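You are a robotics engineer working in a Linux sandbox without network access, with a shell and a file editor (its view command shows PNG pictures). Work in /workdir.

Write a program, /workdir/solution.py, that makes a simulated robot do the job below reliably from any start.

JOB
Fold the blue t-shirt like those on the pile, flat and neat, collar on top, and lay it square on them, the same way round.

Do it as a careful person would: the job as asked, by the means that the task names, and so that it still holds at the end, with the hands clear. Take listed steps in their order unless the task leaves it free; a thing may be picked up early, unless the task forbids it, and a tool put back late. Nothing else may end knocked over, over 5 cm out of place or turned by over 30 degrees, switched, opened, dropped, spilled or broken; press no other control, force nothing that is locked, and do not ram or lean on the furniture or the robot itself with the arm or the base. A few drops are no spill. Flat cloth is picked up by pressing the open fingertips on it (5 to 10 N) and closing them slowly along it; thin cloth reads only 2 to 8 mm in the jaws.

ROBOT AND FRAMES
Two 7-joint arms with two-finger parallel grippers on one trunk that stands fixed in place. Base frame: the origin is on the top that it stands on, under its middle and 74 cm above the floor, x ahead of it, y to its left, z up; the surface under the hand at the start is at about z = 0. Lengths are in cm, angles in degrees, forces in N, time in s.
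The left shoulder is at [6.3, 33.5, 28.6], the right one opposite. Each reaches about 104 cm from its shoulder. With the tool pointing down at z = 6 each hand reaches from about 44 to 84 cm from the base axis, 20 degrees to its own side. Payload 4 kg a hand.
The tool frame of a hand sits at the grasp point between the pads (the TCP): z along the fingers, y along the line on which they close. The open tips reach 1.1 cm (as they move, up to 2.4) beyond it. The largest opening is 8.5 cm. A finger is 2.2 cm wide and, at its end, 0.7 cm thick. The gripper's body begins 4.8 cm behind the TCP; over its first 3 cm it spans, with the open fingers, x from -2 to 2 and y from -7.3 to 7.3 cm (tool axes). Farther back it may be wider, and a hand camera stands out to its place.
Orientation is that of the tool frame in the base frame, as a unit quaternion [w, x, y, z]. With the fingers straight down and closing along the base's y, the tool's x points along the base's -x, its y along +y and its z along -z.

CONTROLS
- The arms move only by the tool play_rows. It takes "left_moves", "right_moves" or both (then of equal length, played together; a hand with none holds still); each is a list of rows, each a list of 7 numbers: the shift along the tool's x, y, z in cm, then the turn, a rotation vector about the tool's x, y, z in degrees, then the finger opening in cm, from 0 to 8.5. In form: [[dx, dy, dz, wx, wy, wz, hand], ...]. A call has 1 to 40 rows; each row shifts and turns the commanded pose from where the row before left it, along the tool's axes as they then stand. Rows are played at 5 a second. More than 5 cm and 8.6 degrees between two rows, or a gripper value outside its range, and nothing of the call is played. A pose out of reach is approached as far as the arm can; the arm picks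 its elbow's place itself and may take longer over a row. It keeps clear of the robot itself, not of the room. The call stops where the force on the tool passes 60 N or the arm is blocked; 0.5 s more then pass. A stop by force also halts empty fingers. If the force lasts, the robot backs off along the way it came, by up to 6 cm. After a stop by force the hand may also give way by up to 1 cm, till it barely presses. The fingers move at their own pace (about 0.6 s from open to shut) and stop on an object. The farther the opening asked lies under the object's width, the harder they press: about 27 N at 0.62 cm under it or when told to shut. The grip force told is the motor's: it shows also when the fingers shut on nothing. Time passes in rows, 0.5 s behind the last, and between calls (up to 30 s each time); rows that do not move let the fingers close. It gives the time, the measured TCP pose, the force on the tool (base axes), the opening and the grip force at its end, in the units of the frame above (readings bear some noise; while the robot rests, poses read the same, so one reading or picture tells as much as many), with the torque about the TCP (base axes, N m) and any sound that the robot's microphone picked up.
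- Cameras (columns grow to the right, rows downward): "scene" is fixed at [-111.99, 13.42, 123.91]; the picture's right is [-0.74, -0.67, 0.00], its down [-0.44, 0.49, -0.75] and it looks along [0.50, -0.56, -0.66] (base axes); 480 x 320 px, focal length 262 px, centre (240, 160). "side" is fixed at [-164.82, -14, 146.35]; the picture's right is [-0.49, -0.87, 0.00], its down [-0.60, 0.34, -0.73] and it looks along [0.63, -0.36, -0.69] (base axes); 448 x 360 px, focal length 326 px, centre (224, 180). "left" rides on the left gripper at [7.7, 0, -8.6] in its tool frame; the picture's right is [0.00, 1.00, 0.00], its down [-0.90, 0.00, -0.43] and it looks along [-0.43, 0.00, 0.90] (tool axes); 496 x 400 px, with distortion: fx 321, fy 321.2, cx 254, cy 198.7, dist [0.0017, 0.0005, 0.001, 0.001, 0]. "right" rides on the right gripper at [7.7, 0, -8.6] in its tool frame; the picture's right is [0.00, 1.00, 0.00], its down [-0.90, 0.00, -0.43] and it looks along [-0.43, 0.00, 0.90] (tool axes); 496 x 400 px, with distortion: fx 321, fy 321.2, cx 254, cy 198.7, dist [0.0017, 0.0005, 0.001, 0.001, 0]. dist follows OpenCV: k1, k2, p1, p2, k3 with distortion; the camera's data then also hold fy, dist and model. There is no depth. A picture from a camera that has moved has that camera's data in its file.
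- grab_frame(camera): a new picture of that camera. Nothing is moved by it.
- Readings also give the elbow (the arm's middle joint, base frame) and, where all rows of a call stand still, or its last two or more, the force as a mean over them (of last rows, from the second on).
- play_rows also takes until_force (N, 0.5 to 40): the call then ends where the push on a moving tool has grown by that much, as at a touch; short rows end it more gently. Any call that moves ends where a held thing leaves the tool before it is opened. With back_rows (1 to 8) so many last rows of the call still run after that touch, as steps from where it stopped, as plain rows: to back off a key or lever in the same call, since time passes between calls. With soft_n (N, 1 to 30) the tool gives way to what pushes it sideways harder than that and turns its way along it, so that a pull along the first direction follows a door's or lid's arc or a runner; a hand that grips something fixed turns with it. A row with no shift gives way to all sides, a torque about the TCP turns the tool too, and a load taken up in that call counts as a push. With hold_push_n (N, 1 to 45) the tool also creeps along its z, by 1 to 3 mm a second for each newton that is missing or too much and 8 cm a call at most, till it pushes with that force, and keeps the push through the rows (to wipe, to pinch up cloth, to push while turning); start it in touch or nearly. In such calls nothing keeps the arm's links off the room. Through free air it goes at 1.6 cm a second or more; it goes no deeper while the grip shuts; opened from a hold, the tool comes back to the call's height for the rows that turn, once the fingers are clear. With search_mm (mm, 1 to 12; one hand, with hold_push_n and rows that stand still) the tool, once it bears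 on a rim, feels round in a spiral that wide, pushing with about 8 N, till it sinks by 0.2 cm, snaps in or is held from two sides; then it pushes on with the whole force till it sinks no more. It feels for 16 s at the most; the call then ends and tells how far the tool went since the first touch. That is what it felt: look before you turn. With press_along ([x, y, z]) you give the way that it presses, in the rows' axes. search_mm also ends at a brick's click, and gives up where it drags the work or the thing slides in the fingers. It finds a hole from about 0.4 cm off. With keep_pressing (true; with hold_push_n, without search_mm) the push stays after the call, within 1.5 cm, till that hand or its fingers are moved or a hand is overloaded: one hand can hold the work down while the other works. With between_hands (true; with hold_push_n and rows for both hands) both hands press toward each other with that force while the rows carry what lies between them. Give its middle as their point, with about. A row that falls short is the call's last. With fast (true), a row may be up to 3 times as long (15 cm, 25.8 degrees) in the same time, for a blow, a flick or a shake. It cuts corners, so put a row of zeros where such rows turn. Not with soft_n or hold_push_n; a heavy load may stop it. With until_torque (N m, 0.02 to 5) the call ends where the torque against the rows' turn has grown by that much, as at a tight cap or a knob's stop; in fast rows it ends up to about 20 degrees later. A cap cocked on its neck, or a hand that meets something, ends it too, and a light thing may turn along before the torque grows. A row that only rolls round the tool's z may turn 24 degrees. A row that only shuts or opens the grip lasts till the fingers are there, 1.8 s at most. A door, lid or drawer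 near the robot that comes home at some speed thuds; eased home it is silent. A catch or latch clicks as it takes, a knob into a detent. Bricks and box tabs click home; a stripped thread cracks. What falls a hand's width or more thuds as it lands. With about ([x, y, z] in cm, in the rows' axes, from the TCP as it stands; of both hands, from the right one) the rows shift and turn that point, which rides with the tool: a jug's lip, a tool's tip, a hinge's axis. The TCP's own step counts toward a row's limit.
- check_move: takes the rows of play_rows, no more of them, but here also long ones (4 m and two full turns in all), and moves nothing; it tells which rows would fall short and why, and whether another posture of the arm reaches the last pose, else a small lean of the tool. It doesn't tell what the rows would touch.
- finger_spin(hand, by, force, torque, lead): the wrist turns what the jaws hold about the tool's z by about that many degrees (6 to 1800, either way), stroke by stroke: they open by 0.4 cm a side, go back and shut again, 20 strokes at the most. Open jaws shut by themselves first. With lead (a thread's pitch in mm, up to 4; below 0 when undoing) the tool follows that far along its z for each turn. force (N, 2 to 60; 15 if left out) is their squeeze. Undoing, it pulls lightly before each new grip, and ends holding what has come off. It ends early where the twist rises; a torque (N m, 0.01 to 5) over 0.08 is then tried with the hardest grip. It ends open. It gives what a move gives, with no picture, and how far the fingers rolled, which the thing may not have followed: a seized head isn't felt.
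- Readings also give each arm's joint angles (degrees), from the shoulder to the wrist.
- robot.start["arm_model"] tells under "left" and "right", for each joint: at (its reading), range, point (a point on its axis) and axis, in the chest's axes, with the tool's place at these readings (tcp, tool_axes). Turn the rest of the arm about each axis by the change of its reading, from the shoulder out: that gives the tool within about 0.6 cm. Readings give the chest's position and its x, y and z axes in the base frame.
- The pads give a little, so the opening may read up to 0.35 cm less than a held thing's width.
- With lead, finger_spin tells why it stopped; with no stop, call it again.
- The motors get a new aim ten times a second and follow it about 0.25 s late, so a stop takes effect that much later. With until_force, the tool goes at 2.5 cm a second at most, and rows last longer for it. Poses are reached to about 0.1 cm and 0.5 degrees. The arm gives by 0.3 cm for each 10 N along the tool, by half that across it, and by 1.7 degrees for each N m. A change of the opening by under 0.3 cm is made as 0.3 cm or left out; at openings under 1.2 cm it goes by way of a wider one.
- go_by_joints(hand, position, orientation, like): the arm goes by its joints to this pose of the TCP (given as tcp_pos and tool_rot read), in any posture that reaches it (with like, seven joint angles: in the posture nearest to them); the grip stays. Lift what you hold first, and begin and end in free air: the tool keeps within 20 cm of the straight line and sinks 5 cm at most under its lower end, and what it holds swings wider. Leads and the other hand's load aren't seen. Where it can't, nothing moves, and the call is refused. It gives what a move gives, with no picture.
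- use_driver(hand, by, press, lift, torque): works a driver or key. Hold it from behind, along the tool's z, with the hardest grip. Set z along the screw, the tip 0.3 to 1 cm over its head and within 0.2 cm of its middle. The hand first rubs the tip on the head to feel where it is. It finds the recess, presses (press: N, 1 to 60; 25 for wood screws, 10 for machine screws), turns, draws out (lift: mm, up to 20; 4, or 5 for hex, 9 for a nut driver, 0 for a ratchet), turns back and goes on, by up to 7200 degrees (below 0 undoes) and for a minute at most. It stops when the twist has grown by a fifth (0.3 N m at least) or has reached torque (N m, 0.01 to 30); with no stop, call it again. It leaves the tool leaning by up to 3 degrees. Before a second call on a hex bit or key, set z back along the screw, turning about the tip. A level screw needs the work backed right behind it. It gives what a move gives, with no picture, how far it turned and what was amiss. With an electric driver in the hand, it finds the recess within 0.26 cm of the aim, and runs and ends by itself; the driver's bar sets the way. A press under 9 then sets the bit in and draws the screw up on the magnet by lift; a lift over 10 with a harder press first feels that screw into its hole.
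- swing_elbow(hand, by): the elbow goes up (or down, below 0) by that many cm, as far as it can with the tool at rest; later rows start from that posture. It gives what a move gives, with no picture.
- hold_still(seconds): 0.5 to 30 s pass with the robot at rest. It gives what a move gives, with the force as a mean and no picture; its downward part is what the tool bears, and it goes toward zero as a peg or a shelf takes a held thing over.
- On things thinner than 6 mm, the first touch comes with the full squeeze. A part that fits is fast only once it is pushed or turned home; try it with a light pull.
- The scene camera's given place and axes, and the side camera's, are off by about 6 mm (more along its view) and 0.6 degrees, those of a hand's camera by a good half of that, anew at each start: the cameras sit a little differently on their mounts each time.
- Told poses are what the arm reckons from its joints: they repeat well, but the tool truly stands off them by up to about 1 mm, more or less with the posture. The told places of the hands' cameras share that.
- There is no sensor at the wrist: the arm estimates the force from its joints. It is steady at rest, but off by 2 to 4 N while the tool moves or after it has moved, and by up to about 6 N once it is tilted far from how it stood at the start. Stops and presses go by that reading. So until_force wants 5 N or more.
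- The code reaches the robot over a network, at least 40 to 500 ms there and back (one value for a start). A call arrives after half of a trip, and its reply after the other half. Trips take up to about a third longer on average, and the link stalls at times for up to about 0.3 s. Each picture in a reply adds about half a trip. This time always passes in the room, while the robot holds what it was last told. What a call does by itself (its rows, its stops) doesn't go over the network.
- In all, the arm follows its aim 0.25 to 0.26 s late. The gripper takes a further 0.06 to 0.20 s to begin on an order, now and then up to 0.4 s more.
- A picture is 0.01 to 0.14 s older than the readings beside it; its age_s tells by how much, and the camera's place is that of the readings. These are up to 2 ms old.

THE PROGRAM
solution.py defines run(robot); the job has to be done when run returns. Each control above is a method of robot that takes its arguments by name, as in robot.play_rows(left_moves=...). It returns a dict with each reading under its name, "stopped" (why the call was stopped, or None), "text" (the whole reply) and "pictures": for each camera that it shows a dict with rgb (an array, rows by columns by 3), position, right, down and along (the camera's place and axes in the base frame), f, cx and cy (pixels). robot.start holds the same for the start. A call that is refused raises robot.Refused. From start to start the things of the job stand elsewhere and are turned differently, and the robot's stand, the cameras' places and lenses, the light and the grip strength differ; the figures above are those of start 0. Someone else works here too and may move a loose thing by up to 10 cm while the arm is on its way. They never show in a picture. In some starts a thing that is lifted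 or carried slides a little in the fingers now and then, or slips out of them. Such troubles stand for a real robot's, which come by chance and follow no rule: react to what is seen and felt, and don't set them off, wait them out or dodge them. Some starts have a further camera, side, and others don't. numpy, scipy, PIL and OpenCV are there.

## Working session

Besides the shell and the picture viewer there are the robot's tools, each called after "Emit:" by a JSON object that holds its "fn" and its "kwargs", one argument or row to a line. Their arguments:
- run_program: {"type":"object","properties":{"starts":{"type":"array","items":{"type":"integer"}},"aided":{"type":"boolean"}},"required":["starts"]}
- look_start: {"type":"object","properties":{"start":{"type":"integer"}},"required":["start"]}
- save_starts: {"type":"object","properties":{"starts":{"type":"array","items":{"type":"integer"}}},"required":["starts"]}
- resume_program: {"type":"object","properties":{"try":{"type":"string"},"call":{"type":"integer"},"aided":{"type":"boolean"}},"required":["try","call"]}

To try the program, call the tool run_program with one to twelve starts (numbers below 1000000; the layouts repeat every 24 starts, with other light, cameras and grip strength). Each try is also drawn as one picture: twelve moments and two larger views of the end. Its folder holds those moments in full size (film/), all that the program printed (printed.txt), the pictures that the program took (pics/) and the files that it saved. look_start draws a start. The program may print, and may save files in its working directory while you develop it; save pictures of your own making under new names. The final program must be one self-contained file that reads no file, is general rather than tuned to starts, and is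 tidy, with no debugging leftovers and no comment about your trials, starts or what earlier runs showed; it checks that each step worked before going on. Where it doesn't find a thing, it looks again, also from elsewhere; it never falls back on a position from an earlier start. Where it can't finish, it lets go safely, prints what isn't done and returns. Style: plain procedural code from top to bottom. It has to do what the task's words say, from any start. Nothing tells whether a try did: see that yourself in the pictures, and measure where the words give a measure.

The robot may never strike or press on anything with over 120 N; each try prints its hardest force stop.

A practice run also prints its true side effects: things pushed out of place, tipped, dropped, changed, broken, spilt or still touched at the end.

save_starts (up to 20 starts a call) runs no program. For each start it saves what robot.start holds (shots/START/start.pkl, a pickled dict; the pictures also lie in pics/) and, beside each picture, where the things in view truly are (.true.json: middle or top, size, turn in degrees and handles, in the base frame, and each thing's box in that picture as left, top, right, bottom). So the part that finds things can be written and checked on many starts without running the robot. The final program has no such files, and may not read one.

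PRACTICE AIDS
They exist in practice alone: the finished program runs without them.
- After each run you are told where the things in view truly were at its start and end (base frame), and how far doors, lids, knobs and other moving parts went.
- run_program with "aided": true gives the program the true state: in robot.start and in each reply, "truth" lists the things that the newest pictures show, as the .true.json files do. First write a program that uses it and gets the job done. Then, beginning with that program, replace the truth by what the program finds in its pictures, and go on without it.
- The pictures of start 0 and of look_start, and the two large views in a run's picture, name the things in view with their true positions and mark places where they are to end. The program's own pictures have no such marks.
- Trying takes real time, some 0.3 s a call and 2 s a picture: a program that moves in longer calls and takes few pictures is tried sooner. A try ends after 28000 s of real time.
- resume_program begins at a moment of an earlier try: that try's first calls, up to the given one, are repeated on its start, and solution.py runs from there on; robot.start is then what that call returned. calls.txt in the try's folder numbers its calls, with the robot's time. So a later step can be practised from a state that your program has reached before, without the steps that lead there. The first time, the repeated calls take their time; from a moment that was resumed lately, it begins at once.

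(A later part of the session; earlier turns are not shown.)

```bash
cd /workdir && cat core.py
```

```text
"""Fold the crumpled blue t-shirt and lay it on the pile of folded ones."""
from itertools import product

import cv2
import numpy as np
from scipy.spatial.distance import cdist
from scipy.spatial.transform import Rotation

HANDS = ("left", "right")
SHOULDER = {"left": np.array([6.0, 33.0, 28.6]), "right": np.array([6.0, -33.0, 28.6])}
UPPER_ARM, FOREARM, HAND_LENGTH = 42.1, 31.4, 31.0
CAMERA_IN_TOOL = np.array([7.7, 0.0, -8.6])
SIGHT_IN_TOOL = np.array([-0.25, 0.0, 0.97])    # the middle of what the fingers leave of the picture
TIP = 2.35          # shut fingertips beyond the TCP
UP = np.array([0.0, 0.0, 1.0])
COLUMN = np.outer([-24, -16, -8, 0], UP)        # an arm's foot, from its shoulder
GIRTH = np.array([7, 8, 9, 10, 11, 12, 11, 10, 9, 8, 7, 7, 7, 7, 6.5, 4])   # room around an arm's points
CHANGE = np.array([0.12, 0.12, 0.12, 0.06, 0.06, 0.04])     # weights of a change of pose
SAFE_HEIGHT = 20.0
REACH = 103.8       # of the fingertips from the shoulder
LEVEL = np.zeros(2)
TABLE_DEPTH = 68.0
PX = 5.0            # pixels per cm in top views

state = {}


class Trouble(Exception):
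    """A step did not work."""


def unit(v):
    v = np.asarray(v, float)
    return v / max(np.linalg.norm(v), 1e-9)


def units(rows):
    return rows / np.maximum(np.linalg.norm(rows, axis=-1, keepdims=True), 1e-9)


def heading(v):
    return np.degrees(np.arctan2(v[1], v[0]))


def direction(degrees):
    return np.array([np.cos(np.radians(degrees)), np.sin(np.radians(degrees))])


def left_of(v):
    return np.array([-v[1], v[0]])


def wrap(degrees):
    return (degrees + 180.0) % 360.0 - 180.0


def from_wall(xy):
    return state["wall"][1] - np.asarray(xy)[..., :2] @ state["wall"][0]


def along_wall(xy):
    return np.asarray(xy)[..., :2] @ left_of(state["wall"][0])


def spot(along, out, *height):
    """The point so far to the left of the robot, along the wall, and so far out from the wall."""
    normal, distance = state["wall"]
    return np.r_[along * left_of(normal) + (distance - out) * normal, height]


# A shirt's frame is its origin and the direction from its collar down; x runs across it, to the left.

def place(frame, x, y, *height):
    return np.r_[frame[0] - x * left_of(frame[1]) + y * frame[1], height]


def local(frame, xy):
    return (np.asarray(xy)[..., :2] - frame[0]) @ np.c_[-left_of(frame[1]), frame[1]]


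# ---------------------------------------------------------------- seeing

def project(cam, points):
    d = np.asarray(points, float) - np.asarray(cam["position"])
    depth = d @ np.asarray(cam["along"])
    safe = np.maximum(depth, 1e-3)
    x, y = d @ np.asarray(cam["right"]) / safe, d @ np.asarray(cam["down"]) / safe
    if cam.get("dist") is not None:
        k1, k2, p1, p2, k3 = cam["dist"]
        r = np.minimum(x * x + y * y, 2.0)
        g = 1 + k1 * r + k2 * r * r + k3 * r ** 3
        x, y = (x * g + 2 * p1 * x * y + p2 * (r + 2 * x * x),
                y * g + p1 * (r + 2 * y * y) + 2 * p2 * x * y)
    uv = np.stack([cam["cx"] + cam["f"] * x, cam["cy"] + cam.get("fy", cam["f"]) * y], -1)
    uv[depth < 1] = -1000
    return uv


def to_plane(cam, u, v, z):
    rays = (np.outer((u - cam["cx"]) / cam["f"], cam["right"])
            + np.outer((v - cam["cy"]) / cam.get("fy", cam["f"]), cam["down"]) + cam["along"])
    reach = (z - cam["position"][2]) / np.minimum(rays[:, 2:], -1e-3)
    return (np.asarray(cam["position"]) + rays * reach)[:, :2]


def table_colour(rgb):
    pixels = rgb.reshape(-1, 3).astype(float)
    plain = (np.ptp(pixels, axis=1) < 0.35 * pixels[:, 0]) & (pixels[:, 0] > pixels[:, 2]) & (pixels[:, 0] > 70)
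    return np.median(pixels[plain], 0) if plain.sum() > 500 else np.array([155.0, 148.0, 130.0])


def colours(rgb):
    """Masks of the shirts' blue and of the yellow print, in a picture whose table is grey."""
    r, g, b = cv2.split(cv2.GaussianBlur(rgb.astype(np.float32), (0, 0), 0.8))
    blue = b - r > 0.2 * (b + r) + 3
    greener = cv2.GaussianBlur(blue * (g - r - 0.38 * (b - r)), (0, 0), 3) > 0.5
    return blue & ~greener, (r - b > 0.25 * (r + b)) & (g > 0.7 * r) & (r > 80)


def top_view(cams, middle, half, z):
    """The plane at height z as seen from above; rows run along the base's x, columns along its y."""
    steps = (np.arange(int(2 * half * PX)) + 0.5) / PX - half
    x, y = np.meshgrid(middle[0] + steps, middle[1] + steps, indexing="ij")
    points = np.stack([x, y, np.full_like(x, z)], -1)
    rgb, best = np.zeros(x.shape + (3,), np.uint8), np.zeros(x.shape)
    for cam in cams:
        uv = project(cam, points).astype(np.float32)
        free = cv2.remap(cam["free"], uv[..., 0], uv[..., 1], cv2.INTER_NEAREST)
        steep = free * (cam["position"][2] - z) / np.linalg.norm(points - cam["position"], axis=-1)
        take = steep > best
        rgb[take] = cv2.remap(cam["rgb"], uv[..., 0], uv[..., 1], cv2.INTER_LINEAR)[take]
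        best = np.maximum(best, steep)
    blue, yellow = colours(rgb)
    seen = best > 0
    return {"rgb": rgb, "seen": seen, "blue": blue & seen, "yellow": yellow & seen,
            "xy": points[..., :2], "origin": points[0, 0, :2]}


def at(view, layer, xy):
    index = np.rint((np.asarray(xy) - view["origin"]) * PX).astype(int)
    index = np.clip(index, 0, layer.shape[0] - 1)
    return layer[index[..., 0], index[..., 1]]


def disc(radius):
    size = 2 * int(round(radius * PX)) + 1
    return cv2.getStructuringElement(cv2.MORPH_ELLIPSE, (size, size))


def blobs(mask, least_area):
    """Filled connected pieces of a mask, the largest first."""
    contours, _ = cv2.findContours(mask.astype(np.uint8), cv2.RETR_EXTERNAL, cv2.CHAIN_APPROX_NONE)
    found = []
    for contour in sorted(contours, key=cv2.contourArea, reverse=True):
        if cv2.contourArea(contour) >= least_area * PX * PX:
            found.append(cv2.drawContours(np.zeros(mask.shape, np.uint8), [contour], -1, 1, -1) > 0)
    return found


def outline(view, mask, spacing=0.25):
    """A blob's rim as evenly spaced points, counter-clockwise, and which of them are truly its rim."""
    contours, _ = cv2.findContours(mask.astype(np.uint8), cv2.RETR_EXTERNAL, cv2.CHAIN_APPROX_NONE)
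    rim = max(contours, key=cv2.contourArea)[:, 0, ::-1] / PX + view["origin"]
    rim = (np.roll(rim, 1, 0) + rim + np.roll(rim, -1, 0)) / 3
    if np.sum(rim[:, 0] * np.roll(rim[:, 1], -1) - rim[:, 1] * np.roll(rim[:, 0], -1)) < 0:
        rim = rim[::-1]
    closed = np.vstack([rim, rim[:1]])
    length = np.r_[0, np.cumsum(np.linalg.norm(np.diff(closed, axis=0), axis=1))]
    marks = np.arange(0, length[-1], spacing)
    rim = np.c_[np.interp(marks, length, closed[:, 0]), np.interp(marks, length, closed[:, 1])]
    inner = cv2.erode(view["seen"].astype(np.uint8), disc(0.6), borderValue=0)
    return rim, at(view, inner, rim) > 0


def fit_line(points):
    middle = points.mean(0)
    _, spread, axes = np.linalg.svd(points - middle, full_matrices=False)
    along = axes[0] * np.sign(axes[0] @ (points[-1] - points[0]) + 1e-9)
    return middle, along, spread[1] / np.sqrt(len(points))


def square_corners(rim, real, arm=7.0, slack=16.0, rough=0.16):
    """Convex corners of about a right angle with two straight edges."""
    n, k = len(rim), int(arm / 0.25)
    back, ahead = np.roll(rim, k, 0) - rim, np.roll(rim, -k, 0) - rim
    angle = np.degrees(np.arctan2(ahead[:, 0] * back[:, 1] - ahead[:, 1] * back[:, 0],
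                                  (ahead * back).sum(1))) % 360
    found = []
    for i in np.nonzero(angle < 125)[0]:
        near = np.arange(i - k, i + k + 1) % n
        if angle[i] > angle[near[k // 2:-(k // 2)]].min() or not real[near].all():
            continue
        p, a, rough_a = fit_line(rim[near[k - 3::-1]])
        q, b, rough_b = fit_line(rim[near[k + 3:]])
        spread = np.degrees(np.arccos(np.clip(a @ b, -1, 1)))
        if abs(spread - 90) < slack and max(rough_a, rough_b) < rough:
            tip = p + a * np.linalg.solve(np.c_[a, -b], q - p)[0]
            found.append({"tip": tip, "back": a, "ahead": b, "index": i,
                          "flaw": abs(spread - 90) / slack + (rough_a + rough_b) / rough})
    return found


def find_wall(cams):
    """The wall's foot: a thin dark line with plain, light surfaces on both sides."""
    points, weights = [], []
    for cam in cams:
        rgb = cv2.GaussianBlur(cam["rgb"].astype(np.float32), (0, 0), 1.2)
        grey = rgb.mean(2)
        closed = cv2.morphologyEx(grey, cv2.MORPH_CLOSE, np.ones((15, 15), np.uint8))
        plain = ((rgb.max(2) - rgb.min(2) < 0.26 * rgb.max(2)) & (closed > 0.6 * np.median(grey))
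                 & (rgb[..., 2] < 1.28 * rgb[..., 0]))
        plain = cv2.erode(plain.astype(np.uint8) & cam["free"], np.ones((21, 21), np.uint8))
        depth = 1 - grey / np.maximum(closed, 1)
        v, u = np.nonzero((depth > 0.06) & (plain > 0))
        points.append(to_plane(cam, u, v, 0.0))
        weights.append(np.minimum(depth[v, u], 0.25))
    points, weights = np.vstack(points), np.concatenate(weights)
    best = (0.0, 0.0, 0.0)
    for angle in np.arange(-90, 90, 0.5):
        votes, edges = np.histogram(points @ direction(angle), np.arange(20, 110, 0.25), weights=weights)
        votes = np.convolve(votes, np.ones(3), "same")
        if votes.max() > best[0]:
            best = (votes.max(), angle, edges[votes.argmax()] + 0.125)
    return (direction(best[1]), best[2]) if best[0] > 25 else None


def find_prints(view):
    """Frames of the prints in view, with the cloth around each: a sun, with lettering below it."""
    found = []
    for cloth in blobs(view["blue"], 300):
        inner = cv2.erode(cloth.astype(np.uint8), disc(1.0)) > 0
        discs = cv2.morphologyEx((view["yellow"] & inner).astype(np.uint8), cv2.MORPH_OPEN, disc(0.8))
        for sun in blobs(discs, 6):
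            centre = view["xy"][sun].mean(0)
            away = np.linalg.norm(view["xy"] - centre, axis=-1)
            ring = inner & view["seen"] & (away > 5.4) & (away < 12.5)
            red = view["rgb"][..., 0]
            letters = view["xy"][ring & ~view["yellow"] & (red > 1.5 * np.median(red[ring]))]
            if len(letters) > 6 * PX * PX:
                middle, along, _ = fit_line(letters)
                down = left_of(along) * np.sign(left_of(along) @ (middle - centre))
                found.append(((centre, down), cloth))
    return found


def edge_line(along, across):
    """Offset and slope of a straight edge, from points of which a few may stray."""
    if len(along) < 24:
        return None
    half = len(along) // 2
    order = np.argsort(along)
    a, b = order[:half], order[-half:]
    slope = np.median((across[b] - across[a]) / np.maximum(along[b] - along[a], 1e-3))
    return np.median(across - slope * along), slope


def collar_height(x, y):
    """Where the collar's two tips lie along a shirt, from rim points in its print's frame."""
    tips = [y[(side * x > 3) & (side * x < 11) & (y < -10) & (y > -25)] for side in (-1, 1)]
    return None if min(map(len, tips)) < 12 else np.mean([tip.min() for tip in tips])


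def folded_shape(view, frame, cloth):
    """Frame at the collar, width and length of a folded shirt that is seen whole."""
    rim, real = outline(view, cloth)
    for _ in range(2):
        x, y = local(frame, rim[real]).T
        near = (np.abs(x) < 10) & (y > 9) & (y < 25)
        end = edge_line(x[near], y[near])
        if end is None:
            return None
        frame = (frame[0], direction(heading(frame[1]) + np.degrees(np.arctan(end[1]))))
    x, y = local(frame, rim[real]).T
    sides = [x[(side * x > 8) & (side * x < 19) & (y > -10) & (y < end[0] - 3)] for side in (-1, 1)]
    collar = collar_height(x, y)
    if collar is None or min(map(len, sides)) < 40:
        return None
    right, left = map(np.median, sides)
    return {"frame": (place(frame, (left + right) / 2, collar), frame[1]), "sun": frame[0],
            "width": left - right, "length": end[0] - collar}
```

```bash
cd /workdir && cat motion.py
```

```text
# ---------------------------------------------------------------- moving
# A pose is [x, y, z, lean x, lean y, yaw]: the fingers lean from straight down toward
# (lean x, lean y), in degrees, and the yaw is not wrapped, as the wrist has end stops.

def rotation(pose):
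    pose = np.asarray(pose, float)
    lean = Rotation.from_rotvec(pose[..., [4, 3, 2]] * [1, -1, 0], degrees=True)
    spin = Rotation.from_rotvec(pose[..., [5, 5, 5]] * [0, 0, 1], degrees=True)
    return lean * spin * Rotation.from_euler("y", 180, degrees=True)


def other(hand):
    return HANDS[hand == "left"]


def note(reply):
    """Take over the readings of a reply."""
    for hand in HANDS:
        tcp = np.array(reply[hand + "_tcp_pos"], float)
        turn = Rotation.from_quat(np.roll(reply[hand + "_tool_rot"], -1))
        axis = turn.apply([0, 0, 1])
        lean = unit(axis[:2]) * np.degrees(np.arccos(np.clip(-axis[2], -1, 1)))
        yaw = heading((Rotation.from_rotvec([-lean[1], lean[0], 0], degrees=True) * turn).apply([-1, 0, 0]))
        if hand in state["pose"]:
            expected = state["pose"][hand][5]
        else:
            last_joint = reply[hand + "_joint angles"][6] * (1 if hand == "right" else -1)
            expected = heading(tcp - HAND_LENGTH * axis - SHOULDER[hand]) + 180 + last_joint
        state["pose"][hand] = np.r_[tcp, lean, expected + wrap(yaw - expected)]
        state["opening"][hand] = reply[hand + "_opening"]
    state["reply"] = reply
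    return reply


def arm_joints(hand, poses):
    """Elbow and wrist of an arm that keeps its elbow up, the tool's axes, and the wrist's distance."""
    axes = rotation(poses).as_matrix()
    wrist = poses[:, :3] - HAND_LENGTH * axes[:, :, 2]
    span = np.linalg.norm(wrist - SHOULDER[hand], axis=1, keepdims=True)
    out = (wrist - SHOULDER[hand]) / span
    up = units(UP - out * out[:, 2:])
    held = np.clip(span, 11, UPPER_ARM + FOREARM - 0.1)
    ahead = (UPPER_ARM ** 2 - FOREARM ** 2 + held ** 2) / (2 * held)
    elbow = SHOULDER[hand] + out * ahead + up * np.sqrt(np.maximum(UPPER_ARM ** 2 - ahead ** 2, 0))
    return elbow, wrist, axes, span[:, 0]


def arm_points(hand, poses):
    """Points along the arm, from the shoulder to the gripper's body, and last the camera."""
    elbow, wrist, axes, _ = arm_joints(hand, poses)
    shoulder, palm = np.broadcast_to(SHOULDER[hand], elbow.shape), poses[:, :3] - 7 * axes[:, :, 2]
    links = ((shoulder, elbow, 6), (elbow, wrist, 5), (wrist, palm, 4))
    points = [a + (b - a) * (i + 1) / n for a, b, n in links for i in range(n)]
    return np.stack(points + [poses[:, :3] + axes @ CAMERA_IN_TOOL], 1)


def wrist_angles(hand, poses):
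    """The arm's bearing, how far the wrist bends, and how far it and its last joint are twisted."""
    elbow, wrist, axes, _ = arm_joints(hand, poses)
    out = wrist - SHOULDER[hand]
    forearm, side = units(wrist - elbow), units(np.cross(UP, out))
    local = np.stack([np.cross(side, forearm), side, forearm], 1) @ axes
    bend = np.degrees(np.arccos(np.clip(local[:, 2, 2], -1, 1)))
    swing = np.degrees(np.arctan2(local[:, 1, 2], local[:, 0, 2]))
    swing = np.where(np.abs(swing) > 110, wrap(swing + 180), swing) * np.minimum(bend / 30, 1)
    twist = np.degrees(np.arctan2(local[:, 0, 1] - local[:, 1, 0], -local[:, 0, 0] - local[:, 1, 1]))
    bearing = np.degrees(np.arctan2(out[:, 1], out[:, 0]))
    rough = 180 + bearing - poses[:, 5]
    twist = rough + wrap(twist - rough)
    kink = np.where(local[:, 0, 2] > 0, bend, np.degrees(np.arcsin(np.abs(local[:, 1, 2]))))
    return bearing, bend, twist, twist - swing, kink


def over(x):
    return np.maximum(x, 0) ** 2


def strain(hand, poses, beside=None, room=0.0):
    """How near each pose takes the arm to its limits, the wall, the table, the mast and the other arm."""
    elbow, wrist, _, span = arm_joints(hand, poses)
    bearing, bend, twist, last_joint, kink = wrist_angles(hand, poses)
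    points = arm_points(hand, poses)
    cost = 0.3 * over(span - 68) + 6 * over(span - 72) + 4 * over(28.5 - span) + 0.2 * over(32 - span) + 0.3 * over(bend - 106)
    cost += over(19 - np.linalg.norm((wrist - SHOULDER[hand])[:, :2], axis=1))
    cost += 0.2 * over(np.maximum(np.abs(twist), np.abs(last_joint)) - 150) + 0.02 * over(np.abs(bearing) - 120)
    cost += 3 * over(9 - from_wall(points[:, :-1]).min(1)) + 3 * over(6 - from_wall(points[:, -1]))
    cost += 0.15 * over(16 - from_wall(elbow)) + 0.015 * over(24 - kink)
    cost += 3 * over(np.minimum(poses[:, 2] + 3, 9) - points[:, -1, 2]) + over(12 - wrist[:, 2])
    cost += 2 * over(12.5 - np.linalg.norm(points[..., :2], axis=-1).min(1))
    cost += 2 * over(13 - cdist(points[:, -4:].reshape(-1, 3), SHOULDER[hand] + COLUMN).reshape(len(poses), -1).min(1))
    rival, girth = SHOULDER[other(hand)] + COLUMN, np.full(len(COLUMN), GIRTH[0])
    if beside is not None:
        rival, girth = np.vstack([rival, arm_points(other(hand), beside[None])[0]]), np.r_[girth, GIRTH + room]
    gaps = (cdist(points.reshape(-1, 3), rival) - girth).min(1).reshape(len(poses), -1) - GIRTH
    return cost + over(-gaps.min(1))


def grid(*ranges):
    return [a.ravel() for a in np.meshgrid(*[np.asarray(r, float) for r in ranges])]


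def level_pose(hand, tip, yaws, beside=None, twist=0.0):
    """The least strained pose with both fingertips level at a point, with the wrist twisted about so far."""
    yaw, size = grid(yaws, np.arange(-55, 56, 2.5))
    poses = np.c_[np.zeros((len(yaw), 3)), (size * direction(yaw)).T, yaw]
    poses[:, :3] = tip - tip_of(poses)
    cost = strain(hand, poses, beside) + 0.003 * size ** 2 + 0.0004 * (wrist_angles(hand, poses)[2] - twist) ** 2
    return poses[cost.argmin()]


def ridge_poses(hand, xy, line, slack=0):
    """Poses, with their costs, whose fingertips rest level on both sides of a line."""
    yaw, size, off = grid(heading(line) + np.arange(-360, 541, 180), np.arange(-54, 55, 9), np.unique(np.linspace(-slack, slack, 5)))
    yaw += off
    poses = np.c_[np.zeros((len(yaw), 3)), (size * direction(yaw)).T, yaw]
    poses[:, :3] = np.r_[xy[:2], 0] - tip_of(poses)
    costs = strain(hand, poses) + 0.003 * (size ** 2 + off ** 2) + 0.0002 * wrist_angles(hand, poses)[2] ** 2
    best = costs.argsort()[:30 if slack else 14]
    return poses[best], costs[best]


def clashes(lefts, rights):
    """The strain from each other's nearness, for each left pose with each right one."""
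    return np.array([strain("left", lefts, pose) - strain("left", lefts) for pose in rights]).T


def best_pair(left, right, extra=0.0):
    """The cheapest pair from the poses, with their costs, of both hands, and its cost."""
    costs = left[1][:, None] + right[1] + clashes(left[0], right[0]) + extra
    i, j = np.unravel_index(costs.argmin(), costs.shape)
    return {"left": left[0][i], "right": right[0][j]}, costs[i, j]


def ridge_pair(left, right, line=None, slack=0):
    line = left - right if line is None else line
    return best_pair(ridge_poses("left", left, line, slack), ridge_poses("right", right, line, slack))


def view_pose(hand, xy, height, yaws=None, beside=None):
    """The least strained pose whose camera looks steeply down on a point of the table."""
    yaw, size, slant = grid(np.arange(-120, 420, 15) if yaws is None else yaws,
                            np.arange(-50, 31, 5), np.arange(-15, 16, 7.5))
    poses = np.c_[np.zeros((len(yaw), 3)), (size * direction(yaw) + slant * direction(yaw + 90)).T, yaw]
    sight = rotation(poses).apply(SIGHT_IN_TOOL)
    poses[:, :3] = np.r_[xy, 0] - height * sight - rotation(poses).apply(CAMERA_IN_TOOL)
    cost = strain(hand, poses, beside) + 40 * (1 + sight[:, 2]) + 0.0001 * (yaw - state["pose"][hand][5]) ** 2
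    return poses[cost.argmin()]


def moved(pose, shift):
    return pose + np.r_[shift, 0, 0, 0]


def tip_of(pose):
    return pose[..., :3] + TIP * rotation(pose).apply([0, 0, 1])


def smoothest(hand, choices, beside):
    """One pose from each set of (poses, costs), so that strain and change of pose are least."""
    before, total, links = state["pose"][hand][None], np.zeros(1), []
    for (poses, cost), rival in zip(choices, beside):
        step = cdist(poses * CHANGE, before * CHANGE, "sqeuclidean") + total
        links.append(step.argmin(1))
        total, before = step.min(1) + cost + strain(hand, poses, rival), poses
    index, way = total.argmin(), []
    for (poses, _), link in zip(choices[::-1], links[::-1]):
        way.insert(0, poses[index])
        index = link[index]
    return way


def plan(choices):
    """Ways for one hand or both, clear of each other."""
    count = len(next(iter(choices.values())))
    ways = {hand: [None if hand in choices else state["pose"][hand]] * count for hand in HANDS}
    for hand in ("left", "right", "left") if len(choices) == 2 else choices:
        ways[hand] = smoothest(hand, choices[hand], ways[other(hand)])
    log_plan(ways, choices)  # dbg
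    if max(strain(hand, ways[hand][-1][None], ways[other(hand)][-1])[0] for hand in choices) > 120:
        raise Trouble("a place is out of the arms' reach")
    return {hand: ways[hand] for hand in choices}


def linkage(hand, angles):
    """For rows of joint angles: the joints' places, the tool's place and axes, and the Jacobian."""
    model = state["robot"].start["arm_model"][hand]
    turn, shift = np.eye(3)[None], np.array(state["robot"].start["chest position"])
    points, axes = np.zeros((2, len(angles), 7, 3))
    for i, change in enumerate(np.radians(angles - model["at"]).T):
        points[:, i], axes[:, i] = turn @ model["point"][i] + shift, turn @ model["axis"][i]
        turn = turn @ Rotation.from_rotvec(np.outer(change, model["axis"][i])).as_matrix()
        shift = points[:, i] - turn @ model["point"][i]
    tcp = turn @ model["tcp"] + shift
    jacobian = np.concatenate([np.cross(axes, tcp[:, None] - points) / 100, axes], 2).transpose(0, 2, 1)
    return points, tcp, turn @ np.transpose(model["tool_axes"]), jacobian


def follow(hand, angles, pose):
    """Rows of joint angles after a step to a pose, made like the robot does: with the least joint motion."""
    for share in (0.4, 0.6, 1.0):
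        _, tcp, turn, jacobian = linkage(hand, angles)
        miss = np.c_[(pose[:3] - tcp) / 100, (rotation(pose) * Rotation.from_matrix(turn).inv()).as_rotvec()]
        back = jacobian.transpose(0, 2, 1)
        angles = angles + share * np.degrees(back @ np.linalg.solve(jacobian @ back + 4e-4 * np.eye(6), miss[..., None]))[..., 0]
    return angles


def postures(hand):
    """The arm's joint angles, and others for the same pose with the elbow swung either way."""
    found = [np.array([state["reply"][hand + "_joint angles"]], float)]
    angles = np.repeat(found[0], 2, 0)
    swing = np.outer([1, -1], np.linalg.svd(linkage(hand, found[0])[3][0])[2][-1])
    for _ in range(9):
        free = np.linalg.svd(linkage(hand, angles)[3])[2][:, -1]
        swing = free * np.sign((free * swing).sum(1, keepdims=True))
        angles = follow(hand, angles + 16 * swing, state["pose"][hand])
        found.append(angles)
    found = np.vstack(found)
    if state["grip"][hand] > 2:
        found = np.vstack([found, wrap(found * [1, 1, 1, 1, 1, -1, 1] + [0, 0, 0, 0, 180, 0, 180])])
    return found


def forecast(hand, angles, poses):
    """From each posture and at each pose: how near the arm drifts to the wall, the mast and its end stops."""
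    low, high = np.transpose(state["robot"].start["arm_model"][hand]["range"])
    risks = []
    for pose, highest in zip(poses, arm_joints(hand, np.array(poses))[0]):
        angles = follow(hand, angles, pose)
        shoulder, elbow, wrist = linkage(hand, angles)[0][:, 1::2].transpose(1, 0, 2)
        links = np.vstack([np.linspace(shoulder, elbow, 7), np.linspace(elbow, wrist, 5)[1:-1]])
        stops = over(np.maximum(low - angles, angles - high) + 4)[:, [0, 1, 2, 4, 6]].sum(1)
        astray = np.linalg.norm(elbow - highest, axis=1)
        risks.append(over(12 - from_wall(elbow)) + 0.15 * over(12 - np.linalg.norm(links[..., :2], axis=-1).min(0))
                     + 0.05 * stops + 0.05 * over(astray - 15) + 0.001 * astray ** 2)
    return np.array(risks).T


def safe_steps(hand, poses):
    """How many of the poses the arm can pass safely, after taking a better posture if there is need."""
    choices, reply = postures(hand), state["reply"]
    risks = forecast(hand, choices, [state["pose"][hand], *poses])
    lasts = np.argmax(np.c_[risks - risks.min(0) > 2.5, np.ones(len(risks))], axis=1)
    best = (risks.mean(1) + 0.003 * np.abs(choices - choices[0]).max(1) - lasts).argmin()
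    if lasts[0] < min(lasts[best] - 2 * (lasts[best] <= len(poses)), 12):
        try:
            if tip_of(state["pose"][hand])[2] > 6:
                note(state["robot"].go_by_joints(hand=hand, position=reply[hand + "_tcp_pos"],
                                                 orientation=reply[hand + "_tool_rot"], like=choices[best].tolist()))
                lasts[0] = lasts[best]
                log("posture")  # dbg
                print("   wanted", hand, choices[best].round())  # dbg
        except state["robot"].Refused:
            log("refused")  # dbg
        if lasts[0] < lasts[best]:
            raise_elbow(hand)
    return len(poses) if lasts[0] > len(poses) else max(lasts[0] - 3, 3)


def raise_elbow(hand):
    if np.linalg.norm(arm_joints(hand, state["pose"][hand][None])[0][0] - state["reply"][hand + "_elbow"]) > 3.5:
        note(state["robot"].swing_elbow(hand=hand, by=15))
        log("swing " + hand)  # dbg


def go(goals, gap=None):
    """Take free hands to poses, on an arc about their shoulders."""
    count = 2 + int(max(np.linalg.norm((goal - state["pose"][hand]) * [1, 1, 1, 0.3, 0.3, 0.2])
                        for hand, goal in goals.items()) / 9)
    choices = {}
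    for hand, goal in goals.items():
        start, shoulder = state["pose"][hand], SHOULDER[hand][:2]
        radii = [np.linalg.norm(pose[:2] - shoulder) for pose in (start, goal)]
        bearings = [heading(pose[:2] - shoulder) for pose in (start, goal)]
        farther, higher, lean_x, lean_y = grid([-8, 0, 8], [0, 8], np.arange(-45, 46, 15), np.arange(-45, 46, 15))
        choices[hand] = []
        for share in np.arange(1, count) / count:
            out = direction(np.interp(share, [0, 1], bearings))
            pose = np.r_[shoulder + np.interp(share, [0, 1], radii) * out, (start + share * (goal - start))[2:]]
            pose[2] = max(pose[2], min(SAFE_HEIGHT, start[2] + 9 * count * share, goal[2] + 9 * count * (1 - share)))
            detour = np.c_[np.outer(farther, out), higher, lean_x, lean_y, 0 * higher]
            choices[hand].append((pose + detour, 0.2 * ((detour * CHANGE) ** 2).sum(1)))
        choices[hand].append((goal[None], 0.0))
    travel(plan(choices), None if gap is None else {hand: gap for hand in goals}, 10.0)


def steps_through(ways, pace):
    """Cut the hands' ways, given by equally many poses, into poses one row apart."""
    at_now = {hand: state["pose"][hand] for hand in ways}
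    steps = {hand: [] for hand in ways}
    for leg in zip(*ways.values()):
        goal = dict(zip(ways, leg))
        changes = [goal[hand] - at_now[hand] for hand in ways]
        count = int(np.ceil(max(max(np.linalg.norm(c[:3]) / pace, np.linalg.norm(c[3:5]) / 9.0,
                                    abs(c[5]) / 15.0, 0.01) for c in changes)))
        for hand, change in zip(ways, changes):
            steps[hand] += [at_now[hand] + change * (i + 1) / count for i in range(count)]
        at_now = goal
    return steps


def play(steps, grips=None, **options):
    """Play poses one row apart; grips holds an opening, or one for each row, for a hand."""
    count = len(next(iter(steps.values())))
    grips = {hand: np.broadcast_to((grips or {}).get(hand, state["grip"][hand]), count) for hand in steps}
    for first in range(0, count, 40):
        moves = {}
        for hand, poses in steps.items():
            rows, before = [], state["pose"][hand]
            for pose, grip in zip(poses[first:first + 40], grips[hand][first:first + 40]):
                back = rotation(before).inv()
                rows.append([*back.apply(pose[:3] - before[:3]).tolist(),
                             *(back * rotation(pose)).as_rotvec(degrees=True).tolist(), float(grip)])
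                before = pose
            moves[hand + "_moves"] = rows
            state["grip"][hand] = rows[-1][6]
            state["pose"][hand] = before
        predict(steps, first)  # dbg
        reply = note(state["robot"].play_rows(**moves, **(options or {"fast": True})))
        log("play")  # dbg
        if reply["stopped"] and "until_force" not in options:
            raise Trouble("a move was stopped: %s" % reply["stopped"])


def travel(ways, grips=None, pace=5.0):
    """Move along the ways, halting where an arm needs another posture."""
    steps = steps_through(ways, pace)
    while all(steps.values()):
        count = min(safe_steps(hand, poses) if state.get("wall") else len(poses) for hand, poses in steps.items())
        play({hand: poses[:count] for hand, poses in steps.items()}, grips)
        steps = {hand: poses[count:] for hand, poses in steps.items()}


def wait(seconds):
    note(state["robot"].hold_still(seconds=seconds))
    log("wait")  # dbg


def prepared(hand, reply):
    """A hand's picture with the table turned grey, and a mask of what the robot itself leaves free."""
    cam = dict(reply["pictures"][hand])
    white = state["white"].setdefault(hand, table_colour(cam["rgb"]))
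    cam["rgb"] = np.clip(cam["rgb"] * (140 / white), 0, 255).astype(np.uint8)
    cam["position"] = np.asarray(cam["position"], float)
    free = np.zeros(cam["rgb"].shape[:2], np.uint8)
    free[2:-2, 2:-2] = 1
    pose, half = state["pose"][hand], state["opening"][hand] / 2
    end = TIP + 0.1 - 0.07 * half ** 2
    for side in (-1, 1):
        finger = [(x, side * y, z) for x in (-1.3, 1.3)
                  for y, z in ((half - 0.3, end), (half + 1.2, end), (half - 0.3, -4.5), (half + 4.2, -4.5))]
        corners = project(cam, pose[:3] + rotation(pose).apply(finger))
        cv2.fillConvexPoly(free, cv2.convexHull(corners.astype(np.int32)), 0)
    links = [(np.zeros(3), 100 * UP, 3.0)]
    for arm in HANDS:
        elbow, at_now = np.array(state["reply"][arm + "_elbow"]), state["pose"][arm]
        links += [(SHOULDER[arm] * [1, 1, 0], SHOULDER[arm], 5.5), (SHOULDER[arm], elbow, 6.0)]
        if arm != hand:
            wrist, palm, camera = at_now[:3] + rotation(at_now).apply(
                [[0, 0, -HAND_LENGTH], [0, 0, -7], CAMERA_IN_TOOL])
            links += [(elbow, wrist, 6.0), (wrist, palm, 6.0), (palm, camera, 4.0), (palm, at_now[:3], 4.0)]
    for start, stop, radius in links:
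        points = np.linspace(start, stop, 25)
        for (u, v), depth in zip(project(cam, points), (points - cam["position"]) @ cam["along"]):
            if depth > 8:
                cv2.circle(free, (int(u), int(v)), int(cam["f"] * radius / depth), 0, -1)
    cam["free"] = free
    return cam


def picture(hand):
    cam = prepared(hand, state["robot"].grab_frame(camera=hand))
    keep(cam)  # dbg
    return cam


def touch_height(pose):
    """Height of the TCP over a surface on which the fingertips rest."""
    lean = np.radians(np.linalg.norm(pose[3:5]))
    return TIP * np.cos(lean) + 1.0 * np.sin(lean)


def pinch(poses, gap=4.0, surface=0.0, drift=None):
    """Come down on the cloth with open fingers and gather it; a hand may drift as it closes."""
    low = {hand: np.r_[pose[:2], surface + touch_height(pose), pose[3:]] for hand, pose in poses.items()}
    for hand, way in steps_through({hand: [pose, moved(pose, [0, 0, 7])] for hand, pose in low.items()}, 5.0).items():
        safe_steps(hand, way)
        raise_elbow(hand)
    steps = steps_through({hand: [moved(pose, [0, 0, 2.5])] for hand, pose in low.items()}, 5.0)
    coming = len(next(iter(steps.values())))
    rubs = [0, 0, 0, 0, 0, 0, 0.15, -0.1, 0.1]      # a row that stood still would wait for the fingers
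    shut = np.array([0, 0, 0, 0, 0.2, 0.4, 0.6, 0.8, 1])
    heights = [1.0, 0.3, -0.1, -0.12, -0.1, -0.06, -0.02, 0.02, 0.09] - 0.07 * np.maximum((gap * (1 - shut) / 2) ** 2 - 4, 0)
    for hand, pose in low.items():
        way, ridge = (drift or {}).get(hand, np.zeros(2)), direction(pose[5])
        steps[hand] += [moved(pose, np.r_[way * s + ridge * r, h]) for s, r, h in zip(shut, rubs, heights)]
    play(steps, {hand: gap * (1 - np.r_[np.zeros(coming), shut]) for hand in poses})
    wait(0.5)


def pose_of(position, turn, near_yaw):
    """Poses from rotations, with the yaw nearest to the given one."""
    axis = turn.apply([0, 0, 1])
    size = np.degrees(np.arccos(np.clip(-axis[..., 2:], -1, 1)))
    lean = axis[..., :2] / np.maximum(np.linalg.norm(axis[..., :2], axis=-1, keepdims=True), 1e-9) * size
    upright = Rotation.from_rotvec(lean[..., [1, 0, 0]] * [-1, 1, 0], degrees=True) * turn
    side = upright.apply([-1, 0, 0])
    yaw = near_yaw + wrap(np.degrees(np.arctan2(side[..., 1], side[..., 0])) - near_yaw)
    return np.concatenate([position, lean, yaw[..., None]], -1)


def supple(tip, grasp, turn, toward):
    return hinged(tip, grasp, turn, toward, 2.4)


def hinged(tip, grasp, turn, toward, give=1.0):
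    """Poses, with their costs, of a hand that holds a fold; the fold is a hinge for it."""
    hinge, skew, twist = grid(np.arange(-84, 85, 6), give * np.arange(-30, 31, 10), give * np.arange(-24, 25, 12))
    turns = (Rotation.from_rotvec(np.outer(turn + twist, UP), degrees=True)
             * Rotation.from_rotvec(np.outer(hinge, np.r_[direction(grasp[5]), 0]), degrees=True)
             * rotation(grasp) * Rotation.from_rotvec(np.outer(skew, [0, 1, 0]), degrees=True))
    wanted = toward @ direction(grasp[5] + turn + 90)
    return (pose_of(tip - TIP * turns.apply([0, 0, 1]), turns, grasp[5] + turn),
            0.0015 * (hinge - wanted) ** 2 + 0.02 * (skew ** 2 + twist ** 2) / give ** 2)


def loose(tip, grasp, turn, toward):
    """Poses, with their costs, of a hand that holds a corner, which bends any way."""
    lean_x, lean_y, twist = grid(*[np.arange(-75, 76, 15)] * 3)
    poses = np.c_[np.zeros((len(twist), 3)), lean_x, lean_y, grasp[5] + turn + twist]
    poses[:, :3] = tip - tip_of(poses)
    cost = 0.0005 * ((lean_x - toward[0]) ** 2 + (lean_y - toward[1]) ** 2 + twist ** 2)
    allowed = np.hypot(lean_x, lean_y) < 85
    return poses[allowed], cost[allowed]


def carry(grasps, stations, pace=4.0, holding=hinged):
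    """Take cloth held at two places through stations of (left tip, right tip, wanted lean)."""
    before = np.r_[tip_of(state["pose"]["left"]), tip_of(state["pose"]["right"]), 0, 0]
    first = heading(grasps["left"][:2] - grasps["right"][:2])
    turn = np.mean([state["pose"][hand][5] - grasps[hand][5] for hand in HANDS])
    choices = {hand: [] for hand in HANDS}
    for station in map(np.concatenate, stations):
        count = int(np.linalg.norm((station - before)[:6].reshape(2, 3), axis=1).max() / (2 * pace)) + 1
        for left, right, toward in (np.split(s, [3, 6]) for s in np.linspace(before, station, count + 1)[1:]):
            turn += wrap(heading(left - right) - first - turn)
            choices["left"].append(holding(left, grasps["left"], turn, toward))
            choices["right"].append(holding(right, grasps["right"], turn, toward))
        before = station
    travel(plan(choices), None, pace)


def tips():
    return [tip_of(state["pose"][hand]) for hand in HANDS]


def let_go(hands=HANDS, gap=3.0, rise=10.0, sweep=LEVEL):
    """Open, sweep over what was held to lay it flat, or else draw back from under it, and go up."""
    steps = {}
    for hand in hands:
        pose = state["pose"][hand]
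        away = sweep if np.any(sweep) else -3 * rotation(pose).apply([0, 0, 1])[:2]
        steps[hand] = [moved(pose, [0, 0, z]) for z in (0.15, 0.3, 0.45)]
        steps[hand] += [moved(pose, np.r_[away * share, 0.3]) for share in (0.3, 0.65, 1)]
        steps[hand] += [moved(pose, np.r_[away, rise * share]) for share in (0.2, 0.55, 1)]
    play(steps, {hand: gap for hand in hands})
```

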